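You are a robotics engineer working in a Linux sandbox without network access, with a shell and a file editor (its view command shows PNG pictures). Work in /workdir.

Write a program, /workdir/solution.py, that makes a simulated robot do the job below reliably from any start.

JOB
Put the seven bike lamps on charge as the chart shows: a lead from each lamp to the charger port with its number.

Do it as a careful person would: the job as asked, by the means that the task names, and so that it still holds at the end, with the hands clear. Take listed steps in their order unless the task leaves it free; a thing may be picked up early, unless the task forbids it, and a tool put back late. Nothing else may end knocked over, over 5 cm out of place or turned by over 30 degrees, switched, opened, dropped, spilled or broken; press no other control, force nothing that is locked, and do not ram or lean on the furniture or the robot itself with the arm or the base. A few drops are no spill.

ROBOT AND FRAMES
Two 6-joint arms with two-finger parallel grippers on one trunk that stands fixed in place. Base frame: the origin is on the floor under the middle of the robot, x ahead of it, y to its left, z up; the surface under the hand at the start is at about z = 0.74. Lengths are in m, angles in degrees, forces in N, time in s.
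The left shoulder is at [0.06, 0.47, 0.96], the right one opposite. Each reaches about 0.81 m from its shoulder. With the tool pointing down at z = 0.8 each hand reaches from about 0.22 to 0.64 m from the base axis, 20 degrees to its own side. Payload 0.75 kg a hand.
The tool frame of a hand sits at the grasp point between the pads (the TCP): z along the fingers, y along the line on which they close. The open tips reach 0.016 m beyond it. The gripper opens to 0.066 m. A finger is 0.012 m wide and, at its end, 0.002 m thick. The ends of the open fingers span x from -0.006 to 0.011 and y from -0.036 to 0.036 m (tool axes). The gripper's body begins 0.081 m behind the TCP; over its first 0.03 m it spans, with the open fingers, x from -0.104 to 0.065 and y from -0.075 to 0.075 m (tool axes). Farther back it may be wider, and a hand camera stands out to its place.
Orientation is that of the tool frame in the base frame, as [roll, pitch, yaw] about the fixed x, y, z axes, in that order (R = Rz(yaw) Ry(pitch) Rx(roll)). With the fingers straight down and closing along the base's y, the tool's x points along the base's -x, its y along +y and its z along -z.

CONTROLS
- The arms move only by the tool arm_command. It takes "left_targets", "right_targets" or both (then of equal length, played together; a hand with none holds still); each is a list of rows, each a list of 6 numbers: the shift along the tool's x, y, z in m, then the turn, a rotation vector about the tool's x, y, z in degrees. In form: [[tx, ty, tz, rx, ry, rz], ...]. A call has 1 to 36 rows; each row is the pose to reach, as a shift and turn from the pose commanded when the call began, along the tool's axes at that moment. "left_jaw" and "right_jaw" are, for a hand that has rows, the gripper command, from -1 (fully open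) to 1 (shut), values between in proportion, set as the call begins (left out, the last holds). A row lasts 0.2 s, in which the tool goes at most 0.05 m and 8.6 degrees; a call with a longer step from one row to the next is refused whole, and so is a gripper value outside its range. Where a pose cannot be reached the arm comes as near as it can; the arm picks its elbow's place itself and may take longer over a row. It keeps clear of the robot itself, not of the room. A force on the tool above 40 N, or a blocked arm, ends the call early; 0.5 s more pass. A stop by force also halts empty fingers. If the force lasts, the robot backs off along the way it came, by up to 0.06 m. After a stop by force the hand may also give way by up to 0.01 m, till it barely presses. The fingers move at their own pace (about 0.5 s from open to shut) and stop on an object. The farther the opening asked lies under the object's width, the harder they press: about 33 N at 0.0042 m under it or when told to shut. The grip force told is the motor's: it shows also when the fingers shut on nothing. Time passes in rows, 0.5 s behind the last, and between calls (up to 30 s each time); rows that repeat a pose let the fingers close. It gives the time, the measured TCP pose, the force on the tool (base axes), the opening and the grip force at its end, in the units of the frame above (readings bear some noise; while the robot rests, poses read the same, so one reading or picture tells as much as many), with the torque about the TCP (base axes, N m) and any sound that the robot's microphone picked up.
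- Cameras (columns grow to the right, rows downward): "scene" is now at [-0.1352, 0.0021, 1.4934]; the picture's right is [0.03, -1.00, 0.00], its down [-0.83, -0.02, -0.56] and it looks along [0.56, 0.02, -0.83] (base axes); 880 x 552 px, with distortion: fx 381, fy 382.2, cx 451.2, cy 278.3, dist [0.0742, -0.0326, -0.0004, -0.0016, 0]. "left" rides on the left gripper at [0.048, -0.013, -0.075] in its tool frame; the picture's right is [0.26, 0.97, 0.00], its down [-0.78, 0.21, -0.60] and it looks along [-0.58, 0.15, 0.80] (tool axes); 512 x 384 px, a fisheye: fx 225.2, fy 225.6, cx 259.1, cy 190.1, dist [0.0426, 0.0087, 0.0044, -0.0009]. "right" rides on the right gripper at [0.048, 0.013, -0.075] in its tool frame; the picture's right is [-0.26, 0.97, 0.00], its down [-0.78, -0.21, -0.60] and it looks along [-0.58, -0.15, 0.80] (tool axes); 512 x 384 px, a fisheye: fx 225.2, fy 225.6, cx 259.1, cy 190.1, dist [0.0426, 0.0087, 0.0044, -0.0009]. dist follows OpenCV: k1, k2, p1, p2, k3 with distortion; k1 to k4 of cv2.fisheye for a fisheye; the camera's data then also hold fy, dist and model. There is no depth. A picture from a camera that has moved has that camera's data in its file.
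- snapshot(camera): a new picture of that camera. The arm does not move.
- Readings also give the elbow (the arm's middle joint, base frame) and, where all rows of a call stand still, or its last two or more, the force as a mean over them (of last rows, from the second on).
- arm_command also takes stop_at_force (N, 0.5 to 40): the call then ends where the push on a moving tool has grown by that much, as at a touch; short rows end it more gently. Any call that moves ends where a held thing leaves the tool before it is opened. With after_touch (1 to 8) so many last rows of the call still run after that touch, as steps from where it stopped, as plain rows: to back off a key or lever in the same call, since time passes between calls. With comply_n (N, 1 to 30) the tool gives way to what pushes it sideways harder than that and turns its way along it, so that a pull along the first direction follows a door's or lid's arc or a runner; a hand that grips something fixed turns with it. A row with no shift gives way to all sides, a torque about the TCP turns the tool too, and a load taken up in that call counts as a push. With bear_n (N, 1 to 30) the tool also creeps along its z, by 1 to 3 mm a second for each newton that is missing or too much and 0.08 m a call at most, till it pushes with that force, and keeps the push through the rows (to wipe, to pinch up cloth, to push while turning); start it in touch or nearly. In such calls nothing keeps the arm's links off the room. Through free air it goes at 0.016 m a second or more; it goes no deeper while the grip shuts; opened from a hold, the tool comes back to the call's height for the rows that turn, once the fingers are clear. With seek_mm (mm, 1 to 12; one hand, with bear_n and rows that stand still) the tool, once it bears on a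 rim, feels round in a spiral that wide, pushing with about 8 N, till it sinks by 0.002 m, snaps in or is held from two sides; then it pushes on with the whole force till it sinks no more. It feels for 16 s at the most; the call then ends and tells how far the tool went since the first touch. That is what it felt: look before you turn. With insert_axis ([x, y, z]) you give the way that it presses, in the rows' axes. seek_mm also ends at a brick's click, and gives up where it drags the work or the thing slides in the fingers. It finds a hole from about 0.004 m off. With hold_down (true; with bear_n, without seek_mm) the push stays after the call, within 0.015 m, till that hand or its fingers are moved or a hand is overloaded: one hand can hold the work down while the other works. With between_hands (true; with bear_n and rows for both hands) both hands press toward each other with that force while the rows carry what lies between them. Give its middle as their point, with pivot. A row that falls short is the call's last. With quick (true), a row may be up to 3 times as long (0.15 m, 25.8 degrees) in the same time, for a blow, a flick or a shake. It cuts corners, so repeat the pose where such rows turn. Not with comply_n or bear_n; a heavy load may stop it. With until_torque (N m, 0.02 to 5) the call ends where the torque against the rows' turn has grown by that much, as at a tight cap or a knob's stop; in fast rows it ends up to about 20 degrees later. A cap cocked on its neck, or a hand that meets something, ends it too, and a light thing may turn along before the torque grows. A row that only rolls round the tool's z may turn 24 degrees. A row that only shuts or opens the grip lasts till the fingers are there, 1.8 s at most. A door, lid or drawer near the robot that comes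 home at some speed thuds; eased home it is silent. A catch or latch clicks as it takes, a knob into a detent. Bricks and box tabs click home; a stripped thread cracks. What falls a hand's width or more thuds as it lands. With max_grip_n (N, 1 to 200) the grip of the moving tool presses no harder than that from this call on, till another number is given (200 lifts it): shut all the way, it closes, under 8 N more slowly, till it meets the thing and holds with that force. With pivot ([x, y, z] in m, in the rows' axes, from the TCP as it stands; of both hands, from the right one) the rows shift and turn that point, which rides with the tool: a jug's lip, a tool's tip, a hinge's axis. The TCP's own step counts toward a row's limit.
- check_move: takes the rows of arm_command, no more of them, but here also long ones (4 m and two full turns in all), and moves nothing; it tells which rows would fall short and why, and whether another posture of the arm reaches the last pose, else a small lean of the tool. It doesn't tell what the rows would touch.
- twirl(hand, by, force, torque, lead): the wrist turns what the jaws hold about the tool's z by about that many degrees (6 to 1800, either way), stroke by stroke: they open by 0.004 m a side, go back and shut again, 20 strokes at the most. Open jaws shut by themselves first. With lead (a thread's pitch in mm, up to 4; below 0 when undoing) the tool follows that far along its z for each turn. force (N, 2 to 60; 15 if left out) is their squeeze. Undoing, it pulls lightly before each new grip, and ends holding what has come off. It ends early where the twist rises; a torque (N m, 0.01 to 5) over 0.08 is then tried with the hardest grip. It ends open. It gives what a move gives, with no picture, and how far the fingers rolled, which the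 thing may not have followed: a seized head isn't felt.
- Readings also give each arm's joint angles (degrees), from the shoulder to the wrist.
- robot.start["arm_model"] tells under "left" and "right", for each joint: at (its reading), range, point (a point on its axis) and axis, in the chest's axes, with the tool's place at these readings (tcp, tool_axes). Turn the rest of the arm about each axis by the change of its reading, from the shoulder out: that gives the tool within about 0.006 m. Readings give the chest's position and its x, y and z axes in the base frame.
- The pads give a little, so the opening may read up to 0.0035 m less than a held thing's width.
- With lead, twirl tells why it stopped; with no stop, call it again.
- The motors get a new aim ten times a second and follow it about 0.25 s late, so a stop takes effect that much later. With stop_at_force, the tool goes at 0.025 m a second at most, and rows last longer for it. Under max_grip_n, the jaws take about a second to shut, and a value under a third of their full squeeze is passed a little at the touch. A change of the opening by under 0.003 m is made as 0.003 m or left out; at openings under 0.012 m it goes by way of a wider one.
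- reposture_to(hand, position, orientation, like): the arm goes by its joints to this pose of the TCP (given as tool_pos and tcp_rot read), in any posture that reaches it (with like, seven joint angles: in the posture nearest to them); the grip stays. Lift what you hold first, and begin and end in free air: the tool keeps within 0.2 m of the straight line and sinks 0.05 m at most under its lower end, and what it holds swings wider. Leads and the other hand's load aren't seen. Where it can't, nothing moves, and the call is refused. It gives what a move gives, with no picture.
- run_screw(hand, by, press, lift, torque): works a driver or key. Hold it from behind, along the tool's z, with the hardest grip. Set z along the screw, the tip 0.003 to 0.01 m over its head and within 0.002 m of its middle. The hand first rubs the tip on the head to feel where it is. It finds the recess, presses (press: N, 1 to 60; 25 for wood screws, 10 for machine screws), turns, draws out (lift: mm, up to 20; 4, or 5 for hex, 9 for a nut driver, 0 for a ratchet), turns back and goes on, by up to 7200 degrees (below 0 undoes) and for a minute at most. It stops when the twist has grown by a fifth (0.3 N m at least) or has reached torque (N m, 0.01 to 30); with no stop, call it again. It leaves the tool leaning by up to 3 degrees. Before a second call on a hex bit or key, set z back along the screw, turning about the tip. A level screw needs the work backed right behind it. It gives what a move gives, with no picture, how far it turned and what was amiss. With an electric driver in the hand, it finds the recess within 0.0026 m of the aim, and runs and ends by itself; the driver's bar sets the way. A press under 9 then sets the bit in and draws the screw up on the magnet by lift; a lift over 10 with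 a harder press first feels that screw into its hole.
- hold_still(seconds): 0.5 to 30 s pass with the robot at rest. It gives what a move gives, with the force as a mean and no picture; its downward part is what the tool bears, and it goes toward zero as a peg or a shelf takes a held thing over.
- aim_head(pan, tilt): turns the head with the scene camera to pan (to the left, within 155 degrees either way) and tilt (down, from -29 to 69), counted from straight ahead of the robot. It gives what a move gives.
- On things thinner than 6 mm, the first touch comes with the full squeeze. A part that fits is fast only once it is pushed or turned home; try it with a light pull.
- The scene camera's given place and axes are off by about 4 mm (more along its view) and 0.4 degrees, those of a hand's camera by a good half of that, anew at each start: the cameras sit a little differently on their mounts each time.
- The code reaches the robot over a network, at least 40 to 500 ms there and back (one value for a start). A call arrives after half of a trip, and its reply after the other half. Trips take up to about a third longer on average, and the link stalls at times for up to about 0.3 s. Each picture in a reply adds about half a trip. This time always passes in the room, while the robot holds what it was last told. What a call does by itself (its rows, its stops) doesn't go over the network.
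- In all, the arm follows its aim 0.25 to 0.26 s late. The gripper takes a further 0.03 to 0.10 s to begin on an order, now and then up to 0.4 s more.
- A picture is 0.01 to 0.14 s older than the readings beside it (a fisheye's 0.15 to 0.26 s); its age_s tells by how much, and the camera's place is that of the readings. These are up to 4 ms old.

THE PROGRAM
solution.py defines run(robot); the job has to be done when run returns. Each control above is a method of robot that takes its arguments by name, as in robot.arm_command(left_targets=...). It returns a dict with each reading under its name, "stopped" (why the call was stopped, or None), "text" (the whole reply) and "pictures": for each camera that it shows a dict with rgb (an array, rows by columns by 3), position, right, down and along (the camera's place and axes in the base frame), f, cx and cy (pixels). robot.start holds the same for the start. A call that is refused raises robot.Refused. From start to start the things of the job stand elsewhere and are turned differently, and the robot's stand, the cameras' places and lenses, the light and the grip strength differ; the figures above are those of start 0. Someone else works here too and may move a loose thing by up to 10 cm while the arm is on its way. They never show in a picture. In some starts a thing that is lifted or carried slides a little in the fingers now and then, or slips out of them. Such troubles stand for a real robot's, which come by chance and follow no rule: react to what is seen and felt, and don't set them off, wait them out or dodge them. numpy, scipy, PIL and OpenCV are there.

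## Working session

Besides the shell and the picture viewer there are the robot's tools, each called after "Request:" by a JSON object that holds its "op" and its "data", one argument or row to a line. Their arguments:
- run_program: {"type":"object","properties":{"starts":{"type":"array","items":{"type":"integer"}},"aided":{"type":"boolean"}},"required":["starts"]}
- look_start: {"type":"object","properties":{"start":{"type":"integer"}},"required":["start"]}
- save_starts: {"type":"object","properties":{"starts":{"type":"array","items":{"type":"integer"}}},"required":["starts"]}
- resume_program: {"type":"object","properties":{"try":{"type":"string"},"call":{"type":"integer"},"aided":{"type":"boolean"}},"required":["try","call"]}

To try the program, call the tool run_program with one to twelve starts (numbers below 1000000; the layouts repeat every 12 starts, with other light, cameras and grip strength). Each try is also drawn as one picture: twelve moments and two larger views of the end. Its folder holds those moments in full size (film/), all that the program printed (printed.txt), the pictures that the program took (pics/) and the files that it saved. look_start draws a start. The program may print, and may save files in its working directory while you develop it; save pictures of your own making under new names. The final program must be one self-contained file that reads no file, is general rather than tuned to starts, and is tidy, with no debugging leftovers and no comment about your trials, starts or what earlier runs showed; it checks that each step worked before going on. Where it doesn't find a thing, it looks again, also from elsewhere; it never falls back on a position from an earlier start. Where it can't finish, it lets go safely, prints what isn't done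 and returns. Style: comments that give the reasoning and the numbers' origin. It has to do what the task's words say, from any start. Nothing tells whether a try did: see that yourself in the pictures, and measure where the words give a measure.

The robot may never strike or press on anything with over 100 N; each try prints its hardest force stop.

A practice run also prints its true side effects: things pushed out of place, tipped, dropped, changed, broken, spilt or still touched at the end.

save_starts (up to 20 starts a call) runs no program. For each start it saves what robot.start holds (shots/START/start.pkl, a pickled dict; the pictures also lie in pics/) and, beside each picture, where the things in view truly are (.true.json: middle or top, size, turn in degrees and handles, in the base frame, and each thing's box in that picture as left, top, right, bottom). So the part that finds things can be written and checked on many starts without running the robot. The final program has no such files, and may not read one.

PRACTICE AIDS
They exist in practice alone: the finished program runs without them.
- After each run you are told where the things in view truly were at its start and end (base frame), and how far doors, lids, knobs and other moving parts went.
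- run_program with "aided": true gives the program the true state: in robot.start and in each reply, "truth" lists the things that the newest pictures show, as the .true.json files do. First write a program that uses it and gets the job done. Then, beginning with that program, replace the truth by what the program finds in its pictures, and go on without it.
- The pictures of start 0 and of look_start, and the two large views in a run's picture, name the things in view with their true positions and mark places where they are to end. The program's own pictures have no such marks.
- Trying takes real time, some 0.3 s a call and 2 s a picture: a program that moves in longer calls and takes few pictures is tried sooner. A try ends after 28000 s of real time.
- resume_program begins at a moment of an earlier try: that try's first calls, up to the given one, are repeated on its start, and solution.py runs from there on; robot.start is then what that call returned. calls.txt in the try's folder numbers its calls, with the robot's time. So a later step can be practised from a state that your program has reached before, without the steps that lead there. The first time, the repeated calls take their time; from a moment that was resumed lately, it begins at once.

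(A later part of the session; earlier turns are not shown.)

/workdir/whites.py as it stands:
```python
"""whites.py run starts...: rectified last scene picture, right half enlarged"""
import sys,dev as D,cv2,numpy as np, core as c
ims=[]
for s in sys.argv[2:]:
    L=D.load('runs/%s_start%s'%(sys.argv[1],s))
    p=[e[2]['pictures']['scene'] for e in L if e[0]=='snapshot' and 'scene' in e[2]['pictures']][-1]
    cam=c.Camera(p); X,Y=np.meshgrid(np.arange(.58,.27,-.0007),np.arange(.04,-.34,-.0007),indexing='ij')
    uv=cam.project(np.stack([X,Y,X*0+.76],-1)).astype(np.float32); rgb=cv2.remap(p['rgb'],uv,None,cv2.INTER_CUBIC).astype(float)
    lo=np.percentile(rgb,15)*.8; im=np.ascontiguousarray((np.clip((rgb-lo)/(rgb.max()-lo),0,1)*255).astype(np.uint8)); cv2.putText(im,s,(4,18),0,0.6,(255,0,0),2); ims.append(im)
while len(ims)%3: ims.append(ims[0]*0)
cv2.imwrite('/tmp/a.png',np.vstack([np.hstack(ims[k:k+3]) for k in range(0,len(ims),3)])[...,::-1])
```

```bash
cd /workdir; sed -n 1100,1560p final_solution.py
```

```text
    """A plug has come out again, so the plan has to be made anew."""


HOIST = 0.47  # from this height a lead hangs free: 0.37 of cable, two plugs and a margin
SPREAD = 0.055  # how far apart a lead's plugs are laid: room for a finger between them
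SWINGS = (0, 35, -35, 70, -70)  # the headings at which a plug may be laid down
STRIP = np.arange(-0.405, 0.54, 0.012)  # the y, from the station's middle, at which it may be laid: 50 mm short of edge and tray
PATIENCE = 2800  # seconds after which nothing new is begun; the job without mishaps takes about 800
# `toe` is how far ahead of the plug's middle the fingers' toes stand; a `backward` grip has the tool turned half round.
Grip = collections.namedtuple('Grip', 'toe opening lean backward')
Sitting = collections.namedtuple('Sitting', 'out middle')


def grip_pose(p, heading, grip):
    """The tool's pose with the fingers' heels level with the underside of a plug whose middle is over `p`."""
    R = attitude(wrap(heading + 180 * grip.backward), grip.lean)
    toe = p + heading_vector(heading) * grip.toe
    return np.r_[(toe - R @ TOE)[:2], p[2] - (R @ HEEL)[2]], R


def tip_of(plug, held):
    """The plug's tip in tool axes; `held` is its pose in those axes."""
    return held[0] + held[1] @ plug.kind.tip


def on_table(place):
    return np.array([place[0], place[1], TABLE])


def cheapest(spots, otherwise, *further):
    """The best of (cost, place) `spots` when the `further` costs of a place are added, which are slow to reckon."""
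    best = np.inf, otherwise
    for cost, place in sorted(spots, key=lambda spot: spot[0]):
        for more in further:
            cost += more(place) if cost < best[0] else 0
        if cost < best[0]:
            best = cost, place
    return best[1]


def landing(plug, place):
    """For a hoisted lead laid down with this plug at `place`: where its other plug comes to lie, and the point for it to hang
    from. The wide plug goes on the left, as it lay at first, so that the lead has no twist."""
    side = -1 if plug is plug.lead.plugs[0] else 1
    return place * [1, 1, 0] + [-0.005, side * SPREAD, 0], np.array([place[0] + 0.025, place[1] + side * plug.lead.aside, TABLE + HOIST])


def tail_of(R, heading):
    """The point (tool axes) from which the cable hangs down, for a plug gripped at this heading with the tool's attitude R.
    Sleeve and cable stand out stiffly for 45 mm."""
    return R.T @ heading_vector(heading) * -0.045


class Job:
    """`ports` holds each lamp's port and `refuted` the (kind, place) of sightings that proved false. `busy` maps how much of the
    table, in cells of 2 mm, is taken by cables and plugs (a little where it is unseen); `beneath` keeps that map from before the
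    last lead was laid down, as long as nothing else has been moved."""
    def __init__(self, robot):
        self.robot = robot
        self.hands = left, right = Hand(robot, 'left'), Hand(robot, 'right')
        self.leads, self.ports, self.refuted, self.beneath = [], None, [], {}
        X, Y = np.meshgrid(np.arange(0.2, 0.6, 2 * MM), np.arange(-0.5, 0.62, 2 * MM), indexing='ij')
        self.floor, self.busy = np.stack([X, Y, np.full_like(X, TABLE + 2 * MM)], -1), np.full(X.shape, 0.08, np.float32)

    # ---- looking
    def plugs(self):
        return [plug for lead in self.leads for plug in lead.plugs]

    def seated(self):
        return [plug for plug in self.plugs() if plug.seated]

    def loose_leads(self):
        return [lead for lead in self.leads if not lead.ends_in()]

    def seat(self, socket):
        """The pose of a plug's middle when it is home."""
        return self.station.world(MARKS[socket] - [BODY / 2 + 0.5 * MM, 0, 0]), self.station.R

    def use(self, hand):
        """The arms share the middle of the table, so one works while the other is parked."""
        for other in self.hands:
            if other is not hand:
                other.park()
        return hand

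    def look(self, hand, skip=(), least=1):
        """A picture from a hand. Sockets with a plug in them, and those in `skip`, do not serve as marks."""
        return hand.look(self.station, [plug.socket for plug in self.seated()] + list(skip), least)

    def find_station(self):
        """If the station does not show plainly, look again with the head tilted otherwise."""
        for hand in self.hands:
            hand.park()
        for tilt in (None, 48, 62):
            if tilt:
                self.robot.aim_head(pan=0, tilt=tilt)
            self.station, score = find_station(Camera(self.robot.snapshot(camera='scene')['pictures']['scene']))
            # The three red lamps alone cannot give this much.
            if score > 6:
                self.numbers = Numbers(self.station)
                return
        raise GiveUp('the charger and the lamps were not found')

    def calibrate(self, hand):
        """Learn this arm's errors from close views of the charger's and the lamps' marks. The first view has to show nine marks,
        so that the row of ports cannot be mistaken by one. 28 marks from three postures fix the hand to about 1 mm."""
        self.use(hand)
        hand.model.see_fingers(Camera(self.robot.start['pictures'][hand.side]), self.robot.start[hand.side + '_finger_gap'])
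        # The tool's x, y, z in the station's axes, its heading and its lean; y and heading are mirrored for the right hand.
        views = [(-0.05, 0.11, 0.115, -10, 40), (-0.055, 0.02, 0.085, -10, 42), (-0.03, 0.25, 0.13, 0, 12), (-0.07, 0.07, 0.12, -15, 38)]
        marks = 0
        for number, (x, y, z, heading, lean) in enumerate(views + views):
            hand.move((self.station.world([x, hand.sign * y, z]), attitude(self.station.heading + hand.sign * heading, lean)), gap=OPEN)
            self.numbers.see(self.look(hand, least=2 if marks else 9))
            marks += len(hand.marks)
            if number >= 2 and marks >= 28:
                return
        raise GiveUp(f'the {hand.side} hand could not make out the charger')

    def from_above(self, x, y, height):
        """A picture with the table's point (x, y) in the band that the fingers leave open, by the hand that gets there more
        easily. The camera sits 0.075 behind the grasp point, and that band lies 6.5 degrees ahead of the tool's axis."""
        def views(hand):
            for lean, aside in itertools.product((0, 6, 12, 18), np.arange(0, 0.3, 0.03)):
                R = attitude(-15 * hand.sign, lean)
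                eye = np.array([x - (height + 0.075) * np.tan(np.radians(6.5 + lean)), y + hand.sign * aside, TABLE + height + 0.075])
                pose = eye - R @ hand.model.mount_p, R
                yield hand.strain(*pose) + lean / 10 + aside / 0.04 + 2.5 * hand.parked, hand, pose
        _, hand, pose = min((view for hand in self.hands for view in views(hand)), key=lambda view: view[0])
        self.use(hand).move(pose, gap=OPEN)
        return self.look(hand)

    def look_down(self, x, y, height=0.19):
        """A picture from above with the seated plugs masked, and the loose plugs in it. It also renews the map and the
        numbers."""
        camera = self.from_above(x, y, height)
        self.numbers.see(camera)
        near = np.linalg.norm((self.floor - camera.p)[..., :2], axis=-1) < height + 0.075
        self.busy = np.where(near & (camera.sample(self.floor, camera.clear) > 0.99), camera.sample(self.floor, clutter(camera)), self.busy)
        free = copy.copy(camera)
        for plug in self.seated():
            free.clear = free.clear * (1 - cover(camera, plug.kind.solids[:1], *self.seat(plug.socket), 1))
        found = find_plugs(free, self.station)
        return free, found

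    def sweep(self):
        """Viewpoints that between them show all of the table in front of the station."""
        x, y = self.station.origin[:2]
        rows = (0.15, 0.19, (0.07, 0.21, 0.35)), (0.07, 0.13, (0.05, 0.15, 0.25, 0.35)), (0.24, 0.19, (0.1, 0.3))
        return [(x - back, y + side * aside, height) for back, height, asides in rows for side in (1, -1) for aside in asides]

    def survey(self):
        """Calibrate both arms, find the seven leads and read the numbers; take more pictures while any of them is in doubt."""
        found = []
        for hand, asides in zip(self.hands[::-1], ((-0.29, -0.19, -0.06), (0.33, 0.21, 0.07))):
            self.calibrate(hand)
            for aside in asides:
                found += self.look_down(*self.station.world([-0.085, aside, 0])[:2])[1]
        for view in self.sweep():
            if pair_up(found)[1]:
                break
            found += self.look_down(*view)[1]
        self.leads = pair_up(found)[0]
        for height in (0.15, 0.19):
            for lamp in self.numbers.read()[1]:
                self.look_down(*self.station.world(LAMPS[lamp] - [0.06, 0, 0])[:2], height)
        self.ports, doubtful = self.numbers.read()
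        if doubtful:
            raise GiveUp("the lamps' numbers could not be read")

    def locate(self, plug, everywhere=False):
        """Find a plug afresh, from more viewpoints until it is sure. All of its kind within 0.17 are looked for with it, as it
        could be taken for them. Gives whether it was found."""
        self.heed_pops()
        loose = [other for other in self.plugs() if not other.seated]
        x, y = min(plug.place[0], self.station.origin[0] - 0.06), plug.place[1]
        views = [(x, y, 0.19), (x - 0.07, y, 0.19), (x, y + 0.09, 0.14), (x, y - 0.09, 0.14)]
        if everywhere:
            views += sorted(self.sweep(), key=lambda view: np.hypot(view[0] - x, view[1] - y))
        found, cameras = [], []
        for number, view in enumerate(views):
            camera, more = self.look_down(*view)
            if plug.adrift and plug.kind.on_edge:
                more += [sighting(camera, plug.kind, one.place, True) for one in distinct(more) if one.kind.white == plug.kind.white]
            found, cameras = found + more, cameras + [camera]
            matched = identify(loose, found, cameras, self.refuted)
            now = matched[plug].place if plug in matched else plug.place
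            wanted = [other for other in loose if other.kind is plug.kind
                      and min(distance(other.place, now), distance(other.place, plug.place)) < 0.17]
            # So long a move is believed only if none of its twins is missing.
            if distance(now, plug.place) > 0.12 and not all(other in matched for other in wanted):
                del matched[plug]
            credits = {other: matched[other].credit if other in matched else 0 for other in wanted}
            if min(credits.values()) > (0.68 if number < 1 else 0.6) or (number >= 3 and credits[plug] > 0.55):
                break
        # What is seen of the other plugs is kept too, where it is sure enough.
        for other, (_, place, credit) in matched.items():
            plausible = in_view(cameras, other) or apart(place, other.place) < 0.12
            if other is plug or (plausible and credit > (0.55 if other in wanted else 0.68)):
                other.place, other.adrift = place, 0.04 if other.adrift and credit < 0.68 else 0
        return plug in matched

    # ---- taking hold
    def blocked(self, p, R, opening):
        """Whether the gripper, coming down to this pose, would meet the station (0.085 high at most) or a plug that is in it (it
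        stands out by 0.042 with its sleeve)."""
        corners = [np.vstack([a, (a[:, None] + a[None]).reshape(-1, 3) / 2]) for a in finger_solids(opening)]
        x, y, z = self.station.local(p + np.vstack(corners + [CASING]) @ R.T).T
        hit = (x > -3 * MM) & (z < 0.085)
        for plug in self.seated():
            hit |= (x > -0.042) & (np.abs(y - MARKS[plug.socket, 1]) < 0.011) & (z < MARKS[plug.socket, 2] + 0.008)
        return hit.any()

    def holding(self, socket, lean):
        """About the tool's pose when it holds a plug home in this socket."""
        p, _ = self.seat(socket)
        return grip_pose(p - 5 * MM * UP, self.station.heading, Grip(7 * MM, 0, lean, False))

    def hand_for(self, socket):
        """The hand that reaches this socket more easily."""
        return min(self.hands, key=lambda hand: min(hand.strain(*self.holding(socket, lean)) for lean in (14, 20, 26)))

    def lean_for(self, hand, kind, place, socket):
        """The cost and the lean of the best grip that serves both to take a plug from `place` and to put it in. The arms need
        some lean to reach the sockets, but the more there is, the less of the fingertip lies on the plug."""
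        def cost(lean):
            opening = kind.width + 9 * MM
            p, R = grip_pose(on_table(place), place[2], Grip(5 * MM, opening, lean, False))
            total = ((lean - 16) / 9) ** 2 + 0.6 * hand.strain(p, R) + hand.strain(*self.holding(socket, lean))
            return total if np.isinf(total) or not self.blocked(p, R, opening) else np.inf
        return min((cost(lean), lean) for lean in range(12, 29, 2))

    def hover(self, hand, plug, grip):
        """Look at a plug from just over it. Gives the picture, or None if the plug is no longer there."""
        p, R = grip_pose(on_table(plug.place), plug.place[2], grip)
        back = R[:, 0] * [1, 1, 0]
        self.use(hand).move((p + 0.085 * UP + 0.025 * back, R), (p + 0.03 * UP + 0.004 * back, R), gap=plug.kind.width + 14 * MM)
        camera = self.look(hand)
        fits = [fit_lying(camera, plug.kind, plug.place, (s * MM, s * MM, 2 * s), 9) for s in (1.5, 3.5)]
        place, match = max(fits, key=lambda fit: fit[1])
        x = np.r_[place, 0, 0]
        # A poor match may come of a plug that does not lie flat.
        if match < 0.65:
            tilted, better = fit_resting(camera, plug.kind, plug.place)
            x, match = (tilted, better) if better > max(match + 0.08, 0.62) else (x, match)
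        if match > 0.5:
            plug.place, plug.pitch = x[:3], x[3]
            return camera
        self.refute(plug)
        self.rise(hand)

    def refute(self, plug):
        """The plug is not where it seemed to be: it may be anywhere now, and what looks like it there counts for less."""
        self.refuted.append((plug.kind, plug.place))
        plug.adrift = 0.1

    def clearest(self, camera, plug, grips):
        """Of `grips` (best first) the one whose fingers come down clear of cables, and how much is still in their way, in square
        mm. Up to 3 is noise; a cable right across a finger's way gives over 15."""
        p, R = lying(plug.kind, plug.place)
        others = clutter(camera, cover(camera, plug.kind.solids + [plug.kind.nose, drum((-29, 5), (-42, 9))], p, R, 3))
        def in_the_way(grip):
            along = grip.toe + np.arange(-1, 15) * MM * (1 if grip.backward else -1)
            across = np.arange(2 * MM, grip.opening / 2 + 3.5 * MM, MM)
            spots = np.array(list(itertools.product(along, np.r_[across, -across], (2 * MM, 6 * MM)))) - [0, 0, plug.kind.height / 2]
            if self.blocked(*grip_pose(on_table(plug.place), plug.place[2], grip), grip.opening):
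                return np.inf
            return camera.sample((p + spots @ R.T)[None], others).sum() / (2 if grip.toe > -0.02 else 1)
        amounts = np.array([in_the_way(grip) for grip in grips])
        best = np.argmin(np.maximum(amounts, 3) + 0.4 * np.arange(len(grips)))
        return grips[best], amounts[best]

    def inspect(self, hand, plug, lean):
        """From just over a plug, the clearest grip by which to plug it in and how much is in its way; no grip if the plug is not there."""
        # Gripped well forward, a plug does not pivot under the push. A more upright finger has to stand farther back to clear the
        # station.
        toe = 8 * MM - 0.025 * np.tan(np.radians(max(19 - lean, 0)))
        grips = [Grip(toe - back * MM, plug.kind.width + more * MM, lean, False) for back in (0, 3, 6) for more in (14, 9, 5)]
        camera = self.hover(hand, plug, grips[0])
        return (None, np.inf) if camera is None else self.clearest(camera, plug, grips)

    def take(self, hand, plug, grip):
        """Grip a plug. Gives its pose in tool axes, or None, with the hand raised again, if the fingers missed it or the opening
        shows that they hold the other kind."""
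        kind = plug.kind
        p, R = grip_pose(on_table(plug.place), plug.place[2], grip)
        # Near the robot's plate the arm may refuse to come down; then it comes a little to one side, opened wider. It aims 3 mm
        # into the table, so that the heels surely touch it, which gives the plug's height in the fingers.
        for aside in (0, 8 * MM, 16 * MM):
            opening, down = min(grip.opening + 2 * aside, OPEN), p + aside * np.sign(R[0, 1]) * R[:, 1]
            hand.move((down + 0.014 * UP, R), gap=opening, step=0.01)
            hand.move((down - 3 * MM * UP, R), step=0.005, free=False)
            if not (hand.fell_short and p[0] < 0.3):
                break
        # Fingers that press on the table with over 12 N are eased as they close, so that they can slide on it.
        hand.grip(0.0, lift=np.clip((hand.reply[hand.side + '_wrist_force'][2] - 12) * 0.2, 0, 2.5) * MM)
        hand.snapped = plug.snapped = False
        (at, axes), gap = hand.pose(), hand.gap()
        mistaken = MATE[kind].fits(gap) and grip.toe > -BODY / 2
        if mistaken or not 1.5 * MM < gap < kind.width + 3.5 * MM:
            for _ in range(3 if mistaken else 1):
                self.refute(plug)
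            self.let_go(hand, opening)
            return None
        # Heels that seem to be within 2 mm of the table are on it, and the rest is the model's error.
        height = (at + axes @ HEEL)[2] - TABLE
        middle = resting(kind, [*plug.place, plug.pitch, 0])[0]
        held = axes.T @ (middle - at + UP * (height if height < 2 * MM else 0)) * [1, 0, 1]
        lean = np.degrees(np.arctan2(axes[2, 0], axes[2, 2])) % 360 - 180
        plug.partner.adrift = plug.adrift = 0.1
        plug.misses = 0
        self.beneath = {lead: busy for lead, busy in self.beneath.items() if lead is plug.lead}
        return held, attitude(0, lean).T @ turn('z', 180 * grip.backward) @ turn('y', plug.pitch)

    def route(self, hand, plug, goal):
        """The way for a plug just gripped: back from under any cable on its nose, up, and across to behind the pose `goal`."""
        (p, R), (to, R_to) = hand.pose(), goal
        back, high = -heading_vector(plug.place[2]), TABLE + np.clip(0.06 + 0.4 * distance(to, p), 0.09, 0.15)
        return [(p + 0.012 * UP + 0.02 * back, R), (np.r_[(p + 0.025 * back)[:2], high], R), (np.array([to[0] - 0.025, to[1], high]), R_to)]

    def hoist(self, hand, plug, place, goal):
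        """Lift a loose lead till all of it hangs free, take it across, and lower it so that its bend falls backward. Dragged
        along the table, its bend would hook those of the others. It pauses before it is lowered, to come to rest, and is lifted
        less if the arm cannot reach so high. Gives whether it came along all the way."""
        (p, R), (to, R_to), over = hand.pose(), goal, landing(plug, place)[1]
        tail = tail_of(R, plug.place[2])
        if not self.carry(hand, plug, [(p + 0.012 * UP - 0.02 * heading_vector(plug.place[2]), R)]):
            return False
        top = np.array([np.clip(p[0] - 0.05, 0.29, self.station.origin[0] - 0.12), hand.sign * max(hand.sign * p[1], -0.02), over[2]])
        end = to + R_to @ tail
        down = [np.array([over[0] - 0.13, (over[1] + end[1]) / 2, TABLE + 0.18]), end + [-0.03, 0, 0.07], end + 0.02 * UP]
        for less in (0, 0.02, 0.05, 0.1, 0.16, 0.24):
            legs = hand.easy_way([[top - less * UP], [over - less * UP], [over - max(less, 0.04) * UP] + down], R_to, tail)
            if legs:
                up, across, down = legs
                return all(self.carry(hand, plug, leg, gently=True) for leg in (up, across, across[-1:], down))
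        return self.carry(hand, plug, self.route(hand, plug, goal) + [(to + 0.02 * UP, R_to)])

    def carry(self, hand, plug, poses, gently=False):
        """Gives whether the plug came along all the way."""
        arrived = hand.glide(poses) if gently else hand.move(*poses, step=0.03)
        plug.place = np.r_[hand.pose()[0][:2], plug.place[2]]
        return arrived and hand.gap() > 1.5 * MM

    def rise(self, hand):
        """Straight up to where the hand clears the station."""
        p, R = hand.pose()
        hand.move((np.r_[p[:2], max(p[2], TABLE + 0.10)], R))

    def let_go(self, hand, opening):
        """Open, and draw the fingers out along their length, which disturbs the least."""
        hand.grip(opening)
        p, R = hand.pose()
        hand.move((p - 0.03 * R[:, 2], R), (np.r_[(p - 0.03 * R[:, 2])[:2], max(p[2] + 0.03, TABLE + 0.10)], R))

    def without(self, lead):
        """The map of what lies on the table, less this lead if the table was seen before the lead was laid there. The older map
        is widened by 20 mm, by which the other cables may have been pushed since."""
        return np.minimum(self.busy, cv2.dilate(self.beneath.get(lead, self.busy), np.ones((21, 21))))

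    def crowding(self, moving):
        """Gives the cost of a place for one of the `moving` plugs: for what lies in the fingers' way there, and for its twins and
        seated plugs near by."""
        busy, others = self.without(moving[0].lead), [plug for plug in self.plugs() if not plug.seated and plug not in moving]
        for plug in moving + others:
            near = np.linalg.norm(self.floor[..., :2] - plug.place[:2], axis=-1) < 0.022
            busy[near] = 0.4 * busy[near] if plug in moving else 1
        crowd = cv2.blur(busy, (17, 23)) + cv2.blur(busy, (31, 41))
        def cost(plug, place):
            i, j = np.round((place[:2] - self.floor[0, 0, :2]) / (2 * MM)).astype(int).clip(0, np.array(crowd.shape) - 1)
            twins = sum(60 * max(0.07 - distance(place, other.place), 0) for other in others if other.kind is plug.kind)
            return 25 * crowd[i, j] + twins + 30 * max(0.1 - min((distance(place, other.place) for other in self.seated()), default=1), 0)
        return cost

    def awkwardness(self, plug, place):
        """How hard it would be to take a plug for its socket from `place`, where it may well settle a little turned."""
        taker = self.hand_for(plug.socket)
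        return sum(0.9 * min(self.lean_for(taker, plug.kind, place + [0.01, 0, swing], plug.socket)[0], 25) for swing in (25, -25))

    def spot_for_plug(self, hand, plug, grip, stretch):
        """A clear place for a plug whose other end stays where it is, within the 0.28 that the cable allows; `stretch` asks for a
        far one, which draws a twist out of the cable. A cable that is nearly taut has to run straight into the plug."""
        crowding, anchor, spots = self.crowding([plug]), plug.partner.place, []
        for x, y in itertools.product(self.station.origin[0] - np.arange(0.08, 0.23, 0.012), self.station.origin[1] + STRIP):
            step, length = distance((x, y), plug.place), distance((x, y), anchor)
            cost = crowding(plug, np.array([x, y])) + 8 * step + 100 * max(0.03 - step, 0) \
                + 60 * max(length - 0.28, 0) + 40 * stretch * max(0.26 - length, 0)
            taut, away = np.clip((length - 0.24) / 0.1, 0, 1), np.degrees(np.arctan2(y - anchor[1], x - anchor[0]))
            spots += [(cost + abs(swing) / 12 + taut * max(abs(wrap(away - swing)) - 55, 0) / 7, np.array([x, y, swing]))
                      for swing in SWINGS]
        return cheapest(spots, plug.place, lambda place: 0.5 * hand.strain(*grip_pose(on_table(place), place[2], grip)),
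                        lambda place: self.awkwardness(plug, place))

    def spot_for_lead(self, hand, plug, grip, wish):
        """A clear place for the held plug of a loose lead, off the other leads and outside the loops of those that are plugged
        in: with its middle at the y `wish` or beyond, or without one where it can best be plugged in from."""
        lead, partner, face = plug.lead, plug.partner, self.station.origin[0]
        crowding, spots = self.crowding([plug, partner]), []
        others = [other for other in self.loose_leads() if other is not lead]
        loops = [self.span(other) for other in self.leads if other.ends_in() == 2]
        for x, y in itertools.product(face - np.array([0.08, 0.10, 0.12]), self.station.origin[1] + STRIP):
            place = np.array([x, y, 0])
            if not STRIP[0] < landing(plug, place)[0][1] - self.station.origin[1] < STRIP[-1]:
                continue
            places = [place if end is plug else landing(plug, place)[0] for end in lead.plugs]
            cost = sum(map(crowding, lead.plugs, places)) + 2 * sum(overlap(places, other) for other in others)
            cost += sum(5 * np.clip(max((covered(there, span, face) for span in loops), default=0) / 0.03 - 1, 0, 1) for there in places)
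            if wish is None:
                cost += 4 * distance(place, plug.place) + min(snags(places, self.span(lead), lead.white, face)) \
                    + 30 * sum(max(abs(seat - there[1]) - 0.3, 0) for seat, there in zip(self.span(lead), places))
            else:
                beyond = (np.mean(places, 0)[1] - wish) * np.sign(wish - np.mean(lead.places(), 0)[1])
                cost += max(30 * beyond, -150 * beyond)
            spots += [(cost + abs(swing) / 8, place + [0, 0, swing]) for swing in SWINGS]
        def laying(place):
            return 0.5 * hand.strain(*grip_pose(on_table(place), place[2], grip))
        def reaching(place):
            R = grip_pose(place, place[2], grip)[1]
            return min(10, *(0.5 * hand.strain(*pose) for pose in slanted(landing(plug, place)[1], R, tail_of(R, place[2]))))
        def taking(place):
            return 0 if wish is not None else self.awkwardness(plug, place) + self.awkwardness(partner, landing(plug, place)[0])
        return cheapest(spots, plug.place, laying, reaching, taking)

    def topple(self, hand, plug):
        """Tip over a flat plug that stands on its edge between the fingers, to the other side each time. The finger rises as it
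        pushes, as the plug's side has to; a level push would only wedge it against the table."""
        kind, (p, R) = plug.kind, hand.pose()
        plug.topples += 1
        aside, start = R[:, 1] * (-1) ** plug.topples, np.r_[p[:2], TABLE - (R @ HEEL)[2] + kind.width / 2]
        hand.grip(kind.height + 10 * MM)
        hand.move((start, R), step=0.004)
        hand.move(*((start + (across * aside + up * UP) * MM, R) for across, up in ((4, 0), (11, 5.5), (25, 5.5))), step=0.003, free=False)
        self.rise(hand)

    def lay_down(self, hand, plug, grip, whole, wish=None):
        """Set the held plug down at a free spot, alone or with its `whole` lead; if it snags on the way there, under the hand."""
        kind, partner = plug.kind, plug.partner
        on_edge = kind.on_edge and grip.toe > -BODY / 2 and kind.on_edge.fits(hand.gap())
        crossed = [other for other in self.loose_leads() if whole and other is not plug.lead and overlap(plug.lead.places(), other)]
        if hand.gap() > 1.5 * MM:
            place = self.spot_for_lead(hand, plug, grip, wish) if whole else self.spot_for_plug(hand, plug, grip, bool(on_edge))
            p, R = grip_pose(on_table(place), place[2], grip)
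            if whole:
                self.beneath = {plug.lead: self.without(plug.lead)}
                arrived = self.hoist(hand, plug, place, (p, R))
            else:
                arrived = self.carry(hand, plug, self.route(hand, plug, (p, R)) + [(p + 0.02 * UP, R)])
            if arrived:
                plug.place, plug.adrift = place, 0.04
                if whole:
                    partner.place, partner.adrift = landing(plug, place)[0], 0.05
            else:
                at, R = hand.pose()
                p = np.array([min(at[0], self.station.origin[0] - 0.07), at[1], p[2]])
                if whole and at[2] > TABLE + HOIST - 0.1:
                    partner.place = plug.place
            if hand.gap() > 1.5 * MM:
                hand.move((p + MM * UP, R), step=0.006, free=False)
        if on_edge and hand.gap() > 1.5 * MM:
            self.topple(hand, plug)
        else:
```

```bash
cd /workdir; sed -n 1560,2040p final_solution.py
```

```text
        else:
            self.let_go(hand, min(max(hand.gap(), kind.height) + 8 * MM, OPEN))
        self.refuted = [(kind, place) for kind, place in self.refuted if min(distance(place, end) for end in plug.lead.places()) > 0.04]
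        # Leads that lay across this one may have been dragged, and are looked for while it is still clear which is which.
        disturbed = [end for other in crossed for end in other.plugs]
        for end in disturbed:
            end.adrift = 0.08
        for end in disturbed:
            if end.adrift > 0.04:
                self.locate(end)

    def shift(self, plug, whole, wish=None):
        """Move a plug that is out of its hand's reach, hemmed in or under a cable: alone, or its `whole` lead by the end that is
        the easier to take. The wide end is better for that, as the other slips more easily from under a lead. For this any hold
        will do: on the body, on the sleeve (-14 mm) or on the cable (-35 mm). Gives whether it was gripped."""
        lead, options = plug.lead, []
        for end, hand, lean, backward in itertools.product(lead.plugs if whole else [plug], self.hands, (10, 18, 26, 34), (False, True)):
            for toe in (5 * MM, -14 * MM, -35 * MM):
                grip = Grip(toe - 10 * MM * backward, end.kind.width + 9 * MM, lean, backward)
                p, R = grip_pose(on_table(end.place), end.place[2], grip)
                if not self.blocked(p, R, grip.opening):
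                    there = 0 if wish is None else min(hand.strain(*grip_pose(on_table((p[0], wish)), self.station.heading, grip)), 10)
                    unsure = 4 * end.misses + 100 * end.adrift + 3 * (end is lead.plugs[1])
                    weak = ((lean - 22) / 12) ** 2 + 6 * backward + (5 * MM - toe) / (8 * MM)
                    options.append((hand.strain(p, R) + there + weak + unsure, end, hand, grip))
        cost, plug, hand, grip = min(options, key=lambda option: option[0], default=(np.inf, plug, None, None))
        if np.isinf(cost):
            raise GiveUp(f'a {plug.kind.name} plug lies out of reach')
        goal = np.clip(self.station.origin[1], *sorted(self.span(lead))) if wish is None else wish
        if whole and abs(goal - plug.place[1]) > 0.15:
            self.look_down(self.station.origin[0] - 0.13, goal)
        camera = self.hover(hand, plug, grip)
        if camera is None:
            return False
        toes = np.roll([5, 11, -1, 16, -14, -24, -35], -plug.misses)
        grips = [grip._replace(toe=(toe - 10 * grip.backward) * MM, opening=plug.kind.width + more * MM)
                 for toe in toes for more in (14, 9, 5)]
        grip, in_the_way = self.clearest(camera, plug, grips)
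        if in_the_way > 25 and (self.may_restart(lead) or whole and not plug.partner.misses):
            self.rise(hand)
            if not whole:
                raise GiveUp(f'a {plug.kind.name} plug is hemmed in')
        elif self.take(hand, plug, grip) is not None:
            self.lay_down(hand, plug, grip, whole, wish)
            return True
        plug.misses += 1
        return False

    # ---- plugging in
    def sight(self, hand, plug, held):
        """Where the plug sits in the fingers now, or None if it has left them. It is looked for near its last pose first, and
        farther off only on a clearly better match, for black on black shows little."""
        if hand.gap() < plug.kind.width - 4 * MM:
            return None
        camera = self.look(hand, skip=[plug.socket] if self.miss(hand.pose(), plug, held)[0] < 0.016 else []).placed(*hand.model.mount())
        fit = fit_held(camera, plug.kind, held, [1.2, 0.3, 0.5, 2.5, 0.7])
        for spread, least in (([3, 0.3, 1.5, 7, 1], 0.6), ([6, 0.3, 3, 15, 1], 0.69)):
            if fit[1] < 0.68:
                wider = fit_held(camera, plug.kind, held, spread)
                fit = wider if wider[1] > (0.5 if fit[1] < 0.35 else max(fit[1] + 0.06, least)) else fit
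        held = fit[0] if fit[1] > 0.5 else held
        return held

    def miss(self, pose, plug, held):
        """From the plug's tip to the socket's mouth, in the station's axes, with the tool at `pose`."""
        return MARKS[plug.socket] - self.station.local(pose[0] + pose[1] @ tip_of(plug, held))

    def facing(self, plug, held, offset, pitch=0, yaw=0):
        """The tool's pose with the plug square to the station, its tip at `offset` (station's axes) from the socket."""
        R = self.station.R @ turn('y', pitch) @ turn('z', yaw) @ held[1].T
        return self.station.world(MARKS[plug.socket] + offset) - R @ tip_of(plug, held), R

    def offer(self, hand, plug, held, aim):
        """Bring the tip from the standoff to `aim`. The last 22 mm go forward only and ever more slowly, as the joints' friction
        would make the hand sag at a reversal. Gives the plug's pose in the fingers, or None if it has left them."""
        def creep(back, gain):
            miss = self.miss(hand.pose(), plug, held) + aim
            hand.creep(self.station.R @ np.r_[miss[0] - back, gain * miss[1:]])
        hand.move(self.facing(plug, held, aim + [-0.034, 0, 0.004]), self.facing(plug, held, aim + [-0.022, 0, 0]), step=0.01)
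        held = self.sight(hand, plug, held)
        if held is None or np.isinf(hand.strain(*self.facing(plug, held, aim))):
            return None
        hand.move(self.facing(plug, held, aim + [-0.011, 0, 0]), step=0.003)
        creep(4 * MM, 0.8)
        creep(0, 0.6)
        held = self.sight(hand, plug, held)
        if held is not None and np.abs(self.miss(hand.pose(), plug, held) + aim).max() > 1.5 * MM:
            creep(0, 0.8)
        return held

    def push_home(self, hand, plug, held):
        """Drive the plug in along the socket's axis, wobbling it about its tip by a few degrees so that it cannot jam. The force
        is raised only while the tip goes on in line and is in by 3 mm; pushed harder beside the socket, the plug would fold in
        the fingers. At the end the load is taken off."""
        miss = self.miss(hand.pose(), plug, held)
        aside, level = np.clip(-miss[1:], -0.7 * MM, 0.7 * MM)
        up = level
        for force, wobble in ((11, 2), (14, 2), (17, 3), (20, 3), (23, 4), (26, 3)):
            depth = min(-miss[0], plug.kind.tongue + 2 * MM)
            steps = [(self.facing(plug, held, [depth, aside, up]), force * share) for share in (0.4, 0.7)]
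            for share in np.arange(1, 8) / 7:
                pitch, yaw = wobble * np.sin(2 * np.pi * share), 0.75 * wobble * np.cos(2 * np.pi * share)
                steps.append((self.facing(plug, held, [depth + 2.5 * MM * share, aside, up], pitch, yaw), force))
            hand.press(tip_of(plug, held), self.station.inward, steps + [(self.facing(plug, held, [depth + 2.5 * MM, aside, up]), force)])
            miss = self.miss(hand.pose(), plug, held)
            if hand.snapped or (force > 11 and miss[0] > -3 * MM) or np.abs(miss[1:]).max() > 4 * MM:
                break
            up = np.clip(up + 0.8 * (miss[2] + level), -3 * MM, 4 * MM)
        if not hand.reply['stopped']:
            hand.press(tip_of(plug, held), self.station.inward, [(hand.pose(), 0)] * 3)

    def sticks(self, hand, plug, held):
        """Whether a plug that has not snapped home is in far enough to stay when let go."""
        depth, aside, up = -self.miss(hand.pose(), plug, held)
        return depth > (4 if plug.socket < 7 else 5.5) * MM and abs(aside) < 1.5 * MM and abs(up) < 6 * MM

    def withdraw(self, hand, plug, held):
        """Draw the tip clear of the socket, pulling harder only while it sticks, and never with the 40 N that stop the robot.
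        Gives whether it is out and still held."""
        popped = hand.popped
        for force in (1, 6, 12, 18, 24, 30, 36):
            if self.miss(hand.pose(), plug, held)[0] > 3 * MM:
                break
            p, R = hand.pose()
            steps = [((p - k * 8 * MM * self.station.inward, R), k * force) for k in (0.25, 0.5, 0.75, 1, 1)]
            hand.press(tip_of(plug, held), -self.station.inward, steps)
        heard, hand.popped = hand.popped, popped
        return hand.gap() > plug.kind.height - 2 * MM and (heard or self.miss(hand.pose(), plug, held)[0] > 3 * MM)

    def insert(self, hand, plug, held):
        """Carry the held plug to its socket and put it in. Gives whether it sits deep enough to be let go."""
        inward, standoff = self.station.inward, self.facing(plug, held, [-0.045, 0, 0.014])
        if not self.carry(hand, plug, self.route(hand, plug, standoff) + [standoff]):
            return False
        # Four tries of (by the robot's spiral search, mm toward the arm's own side, mm up). A tip that misses slides away from
        # the shoulder and down, so it starts on the other side and slides in. The flat tongues mostly find their way by that
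        # alone; the round one has less room and gets the search first.
        ways = [(False, 1.2 if plug.kind is ROUND else 1.7, 0.5), (True, 2.3, 0.3), (False, 0.7, 1.2), (True, 1.5, -0.6)]
        for seek, aside, up in [ways[k] for k in (1, 0, 3, 2)] if plug.kind is ROUND else ways:
            held = self.offer(hand, plug, held, np.array([-2, hand.sign * aside, up]) * MM)
            if held is None:
                return False
            miss = self.miss(hand.bear(inward, 14, seek_mm=3) if seek else hand.bear(inward, 6, rows=9), plug, held)
            # The tip is driven on only if it has stayed in line, which on the bare face it does not.
            if not hand.snapped and abs(miss[1]) < 1.5 * MM and (miss[0] < -2.3 * MM or plug.kind is not ROUND and abs(miss[2]) < 1.9 * MM):
                held = self.sight(hand, plug, held) if seek else held
                if held is None:
                    return False
                self.push_home(hand, plug, held)
            if hand.snapped:
                return True
            held = self.sight(hand, plug, held)
            if held is None:
                return False
            if self.sticks(hand, plug, held):
                return True
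            self.withdraw(hand, plug, held)
        return False

    def sitting(self, camera, plug):
        """How far the plug's farther corner stands out of its socket, and where its middle is; None if the picture does not show
        it there. It is fitted as home, half out, and canted to either side."""
        def pose(x):
            R = self.station.R @ turn('y', x[3]) @ turn('z', x[4])
            return self.station.world(MARKS[plug.socket] + [0, x[1] * MM, x[2] * MM]) - R[:, 0] * (BODY / 2 + x[0] * MM), R
        fits = [fit_plug(camera, plug.kind, pose, [out, 0, 0, -1, yaw], [1.8, 1, 0.3, 1.5, 2.5], 10)
                for out, yaw in ((1, 0), (4.5, 0), (3.5, 9), (3.5, -9))]
        x, match = max(fits, key=lambda fit: fit[1] - 0.004 * abs(fit[0][4]))
        return Sitting(x[0] * MM + 0.015 * np.radians(max(abs(x[4]) - 2, 0)), pose(x)[0]) if match > 0.5 else None

    def empty(self, camera, socket):
        """Whether the picture shows the socket's bare mouth."""
        marks = dark_marks(camera, self.station, 0.006)
        near = np.linalg.norm(marks[:, :2] - camera.project(self.station.world(MARKS[socket])), axis=1) < 4
        return bool((near & (marks[:, 2] > 0.7 * MARK_SIZE[socket, 0])).any())

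    def release(self, hand, plug):
        """Let go of a plug that is in its socket and lift the fingers straight off it."""
        hand.grip(plug.kind.width + 7 * MM)
        p, R = hand.pose()
        hand.move((p + 0.02 * UP - 0.002 * self.station.inward, R), (p + 0.04 * UP, R), step=0.012)
        plug.place = np.r_[self.seat(plug.socket)[0][:2], self.station.heading]
        plug.snapped |= hand.snapped

    def regrip(self, hand, plug, grip, sitting, lower=0):
        """From just over a plug that is in its socket, grip it as it sits there. Gives its pose in tool axes."""
        middle = (sitting.middle if sitting else self.seat(plug.socket)[0] - 4 * MM * self.station.inward) - lower * UP
        p, R = grip_pose(middle - UP * (plug.kind.height / 2 + 1.5 * MM), self.station.heading, grip)
        hand.snapped = False
        hand.move((p + 0.014 * UP, R), gap=plug.kind.width + 10.5 * MM, step=0.01)
        hand.move((p, R), step=0.004, free=False)
        hand.grip(0.0)
        p, R = hand.pose()
        return R.T @ (middle - p) * [1, 0, 1], R.T @ self.station.R

    def finish(self, hand, plug, grip):
        """From just over a plug left in its socket: see that it is home, else grip it afresh, free of any cant, and push. A plug
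        snaps about 1 mm short of home, and the picture tells the gap to 0.5 mm; after a push it is trusted less than the snap. A
        plug that will not go home is taken out."""
        lower = 0
        for pushes in range(4):
            camera = self.look(hand, skip=[plug.socket])
            sitting = self.sitting(camera, plug)
            if sitting:
                allowed = (2.5 if hand.snapped else 1.8 if plug.snapped else 1) if pushes else 1.2 if plug.snapped else -np.inf
                plug.seated = sitting.out < allowed * MM
            elif self.empty(camera, plug.socket):
                break
            else:
                plug.seated = plug.snapped and (hand.snapped or pushes > 0)
            if plug.seated:
                break
            held = self.regrip(hand, plug, grip, sitting, lower)
            if hand.gap() < plug.kind.height - 2 * MM:
                # The fingers have shut over it: it droops.
                lower += 6 * MM
            elif not hand.snapped:
                if pushes < 3 and not lower:
                    self.push_home(hand, plug, held)
                if lower or pushes == 3 or not (hand.snapped or plug.snapped or self.sticks(hand, plug, held)):
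                    self.withdraw(hand, plug, held)
                    self.back_out(hand, plug, grip)
                    return
            self.release(hand, plug)
            if lower > (12 * MM if sitting else 0):
                break
        self.rise(hand)

    def over_socket(self, plug):
        """Bring a hand just over a plug that was put in. Gives the hand and the grip for it."""
        hand = self.use(self.hand_for(plug.socket))
        lean = min((14, 20, 26), key=lambda lean: hand.strain(*self.holding(plug.socket, lean)))
        p, R = self.holding(plug.socket, lean)
        hand.move((p + 0.09 * UP, R), (p + 0.04 * UP, R), gap=plug.kind.width + 7 * MM)
        hand.snapped = False
        return hand, Grip(7 * MM, plug.kind.width + 7 * MM, lean, False)

    def revisit(self, plug):
        """Go back to a plug that may not be home."""
        plug.seated, plug.adrift = False, 0.1
        hand, grip = self.over_socket(plug)
        self.finish(hand, plug, grip)

    def back_out(self, hand, plug, grip):
        """Lay down a plug that did not go in."""
        plug.seated = plug.snapped = False
        plug.place, plug.adrift = np.r_[hand.pose()[0][:2], self.station.heading], 0.1
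        self.lay_down(hand, plug, grip, whole=not plug.partner.seated)

    def may_restart(self, lead):
        """Whether a lead that is half in can be lifted off again: not if a later one lies on it, unless nothing else helps."""
        on_top = all(other.layer <= lead.layer for other in self.leads if other.ends_in() and other.white == lead.white)
        return lead.ends_in() == 1 and lead.restarts < 2 + lead.setbacks // 4 and (on_top or lead.setbacks > 1)

    def restart(self, lead):
        """Take the seated end of a lead out again and lay all of it out afresh. Hanging, it loses any twist,
        and a seated plug can be gripped with no other cable near."""
        lead.restarts += 1
        plug = next(plug for plug in lead.plugs if plug.seated)
        hand, grip = self.over_socket(plug)
        held = self.regrip(hand, plug, grip, self.sitting(self.look(hand, skip=[plug.socket]), plug))
        if hand.gap() > plug.kind.height - 2 * MM and self.withdraw(hand, plug, held):
            self.back_out(hand, plug, grip)
        else:
            self.release(hand, plug)
            self.revisit(plug)

    def find(self, plug):
        """Gives the plug if it is found, else its loose other end, by which it can be drawn out from where it hides."""
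        if self.locate(plug, everywhere=plug.partner.seated):
            return plug
        plug.adrift = 0.2
        if not plug.partner.seated and self.locate(plug.partner, everywhere=True):
            return plug.partner
        raise GiveUp(f'a {plug.kind.name} plug was not found again')

    def late(self):
        return max(hand.reply['time'] for hand in self.hands) > PATIENCE

    def span(self, lead):
        """The y of a lead's two sockets."""
        return [self.seat(plug.socket)[0][1] for plug in lead.plugs]

    def make_room(self, lead):
        """Move aside the loose leads that this one would come to lie on. A white one has to wait till all the black ones are in,
        so it is taken clear of all their loops at once."""
        face = self.station.origin[0]
        for other in sorted(self.loose_leads(), key=lambda other: -other.white - other.places()[0][1]):
            waits = other.white and not lead.white
            span = [y for black in self.leads if not black.white for y in self.span(black)] if waits else self.span(lead)
            if other is lead or max(covered(point, span, face) for point in strands(other.places(), 0.08)) < 0.008:
                continue
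            y = np.mean(other.places(), 0)[1]
            stray = waits and y > min(span) + 0.08
            wish = max(span) + 0.135 if stray else max(span) + 0.06 if y > np.mean(span) else min(span) - 0.06
            for _ in range(3):
                if self.shift(self.find(other.plugs[0]), True, wish):
                    break

    def hemmed_in(self, plug):
        """Whether a look from just over the plug shows no room for the fingers."""
        hand = self.hand_for(plug.socket)
        return self.inspect(hand, plug, self.lean_for(hand, plug.kind, plug.place, plug.socket)[1])[1] > 15

    def lay_ready(self, lead):
        """Lay a loose lead out afresh if it lies where its plugs cannot be taken for their sockets, or a white one with its ends
        crossed. This is the last time that it can be lifted whole, so after that the plug that is to go in second is inspected
        too, and the spread corrected by what came of it. Then draw back that plug if the cable would swing it under a seated
        one."""
        wide, end = lead.plugs
        for _ in range(3):
            hidden = any(self.find(plug) is not plug for plug in lead.plugs if plug is wide or plug.adrift > 0.04)
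            awkward = max(self.lean_for(self.hand_for(plug.socket), plug.kind, plug.place, plug.socket)[0] for plug in lead.plugs) > 12
            spread = heading_vector((wide.place[2] + end.place[2]) / 2 + 90)[:2] @ (wide.place - end.place)[:2]
            crossed = lead.white and spread < 0.005
            if not (hidden or awkward or crossed or lead in self.beneath and self.hemmed_in(self.first_end(lead).partner)):
                break
            if lead in self.beneath and not hidden:
                lead.aside = np.clip(lead.aside + 0.6 * (SPREAD - spread), 0.04, 0.075)
            self.shift(wide, True)
        first = self.first_end(lead)
        second, way = first.partner, self.seat(first.socket)[0][1] - first.place[1]
        if any(distance(second.place, other.place) < 0.062 and way * (other.place[1] - second.place[1]) > 0 for other in self.seated()):
            self.shift(second, False)

    def connect(self, plug):
        """Find a plug, take it and put it in; what is in the way of that is put right first, and it is found again after each
        mishap."""
        kind, lead, hand = plug.kind, plug.lead, self.hand_for(plug.socket)
        patience = plug.topples + 2
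        for attempt in range(8):
            if self.late() or plug.topples > patience or attempt > 4 and self.may_restart(lead):
                break
            whole, found = not plug.partner.seated, self.find(plug)
            cost, lean = self.lean_for(hand, kind, plug.place, plug.socket)
            if cost > 12 or found is not plug:
                self.shift(plug, whole)
                continue
            grip, in_the_way = self.inspect(hand, plug, lean)
            if grip is None:
                continue
            if in_the_way > 15 and (attempt % 3 < 2 or np.isinf(in_the_way)):
                self.shift(plug, whole)
                continue
            held = self.take(hand, plug, grip)
            if held is None:
                plug.misses += 1
                if plug.misses % 2 == 0:
                    self.shift(plug, whole)
            elif not kind.fits(hand.gap()):
                # The opening shows that the plug is held on its edge or askew, as its cable is twisted. A loose lead is hung up
                # to lose the twist, and a half-plugged one begun again; else the plug is laid down and tipped over.
                rolled = kind.on_edge and (kind.on_edge.fits(hand.gap()) or attempt > 0)
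                if whole and attempt % 2 == 0 or rolled and self.may_restart(lead):
                    self.let_go(hand, grip.opening)
                    if not whole:
                        raise GiveUp(f'a {kind.name} plug does not lie flat')
                    plug.misses += 2
                    self.shift(plug, whole)
                else:
                    self.lay_down(hand, plug, grip, whole)
            else:
                lead.layer = lead.layer if plug.partner.seated else 1 + max(other.layer for other in self.leads)
                if self.insert(hand, plug, held):
                    self.release(hand, plug)
                    self.finish(hand, plug, grip)
                else:
                    # A plug that left the fingers at the socket may have stayed in it.
                    may_stick = hand.gap() < kind.width - 4 * MM and self.miss(hand.pose(), plug, held)[0] < 0.04
                    self.back_out(hand, plug, grip)
                    if may_stick:
                        self.revisit(plug)
            if plug.seated:
                return
        raise GiveUp(f'a {kind.name} plug would not go in')

    def check(self):
        """Look over all the plugs that were put in, and go back to any that does not plainly sit home, for a pull on a cable can
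        lever one out without a sound. Gives whether all stay in."""
        for hand in self.hands:
            hand.popped = False
        due = sorted(self.seated(), key=lambda plug: plug.place[1])
        doubtful = []
        while due:
            x, y = due[0].place[:2]
            camera = self.from_above(x - 0.02, y + 0.033, 0.13)
            while due and due[0].place[1] < y + 0.07:
                plug = due.pop(0)
                sitting = self.sitting(camera, plug)
                if not sitting or sitting.out > 1.5 * MM:
                    doubtful.append(plug)
        for plug in doubtful:
            self.revisit(plug)
        return all(plug.seated for plug in doubtful) and not any(hand.popped for hand in self.hands)

    def heed_pops(self):
        """A plug that is heard to come out is looked for at once, before it can be taken for another."""
        if any(hand.popped for hand in self.hands) and not self.check():
            raise Interrupted

    def next_lead(self):
        """Share the lamps out among the leads not yet begun, and give the lead to take now: first those half in, the lowest
        first, then the black ones. One that has met with four setbacks waits for the others, and after twelve it is left."""
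        queue = sorted((lead for lead in self.leads if lead.ends_in()), key=lambda lead: lead.layer)
        taken = [lead.plugs[1].socket - 7 for lead in queue]
        for white, lamps in ((False, range(4)), (True, range(4, 7))):
            spans = {lamp: (self.seat(self.ports[lamp])[0][1], self.seat(7 + lamp)[0][1]) for lamp in lamps if lamp not in taken}
            for lead, lamp in plan([lead for lead in self.loose_leads() if lead.white == white], spans, self.station.origin[0]):
                lead.plugs[0].socket, lead.plugs[1].socket = self.ports[lamp], 7 + lamp
                queue.append(lead)
        return min((lead for lead in queue if lead.ends_in() < 2 and lead.setbacks < 12), key=lambda lead: lead.setbacks // 4, default=None)

    def first_end(self, lead):
        """The end to put in now; other things equal, the wide one. A black lead that had to be begun again always starts with
        that, as the round one may roll as it likes."""
        risks = snags(lead.places(), self.span(lead), lead.white, self.station.origin[0])
        risks[1] += 0.3 + 3 * (lead.restarts and not lead.white)
        return min(lead.plugs, key=lambda plug: np.inf if plug.seated else risks[lead.plugs.index(plug)])

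    def advance(self, lead):
        """Put in one more end of this lead. What fails is tried again as things then lie."""
        for step in (self.make_room, self.lay_ready) if not lead.ends_in() else ():
            try:
                step(lead)
            except GiveUp as reason:
                print('Going on, though', reason)
        try:
            self.connect(self.first_end(lead))
        except GiveUp as reason:
            print('Setback:', reason)
            self.refuted = []
            if self.may_restart(lead) and not self.late():
                self.restart(lead)
            lead.setbacks += 1

    def work(self):
        """Go on till a last look shows every plug home."""
        self.find_station()
        self.survey()
        while not self.late():
            with contextlib.suppress(Interrupted):
                lead = self.next_lead()
                if lead:
                    self.advance(lead)
                elif self.check():
                    return

    def leave(self):
        """Put down whatever a hand still holds, and draw both hands clear."""
        for hand in self.hands:
            if hand.shut:
                p, R = hand.pose()
                clear = np.array([min(p[0], self.station.origin[0] - 0.07), p[1], p[2]])
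                if not hand.snapped:
                    hand.move((clear, R), (np.r_[clear[:2], TABLE + 0.018], R), step=0.01, free=False)
                self.let_go(hand, min(hand.gap() + 8 * MM, OPEN))
            hand.park()

    def report(self):
        """Say what is left undone."""
        done = {lead.plugs[0].socket + 1 for lead in self.leads if lead.ends_in() == 2}
        left = [str(number) for number in range(1, 8) if number not in done]
        print(f'Not done: lamp {", ".join(left)} not on charge.' if left else 'All seven lamps are on charge.')


def run(robot):
    """Whatever ends the work, the hands let go and the outcome is told."""
    job = Job(robot)
    try:
        job.work()
    except Exception as reason:
        print('Stopped:', reason)
    job.leave()
    job.report()
```

```bash
cd /workdir; python whites.py 027 138 139 140 141 142 143 144 145 146 147 148 149; python -c "
from PIL import Image; print(Image.open('/tmp/a.png').size)"
```

```text
(1629, 1772)
```

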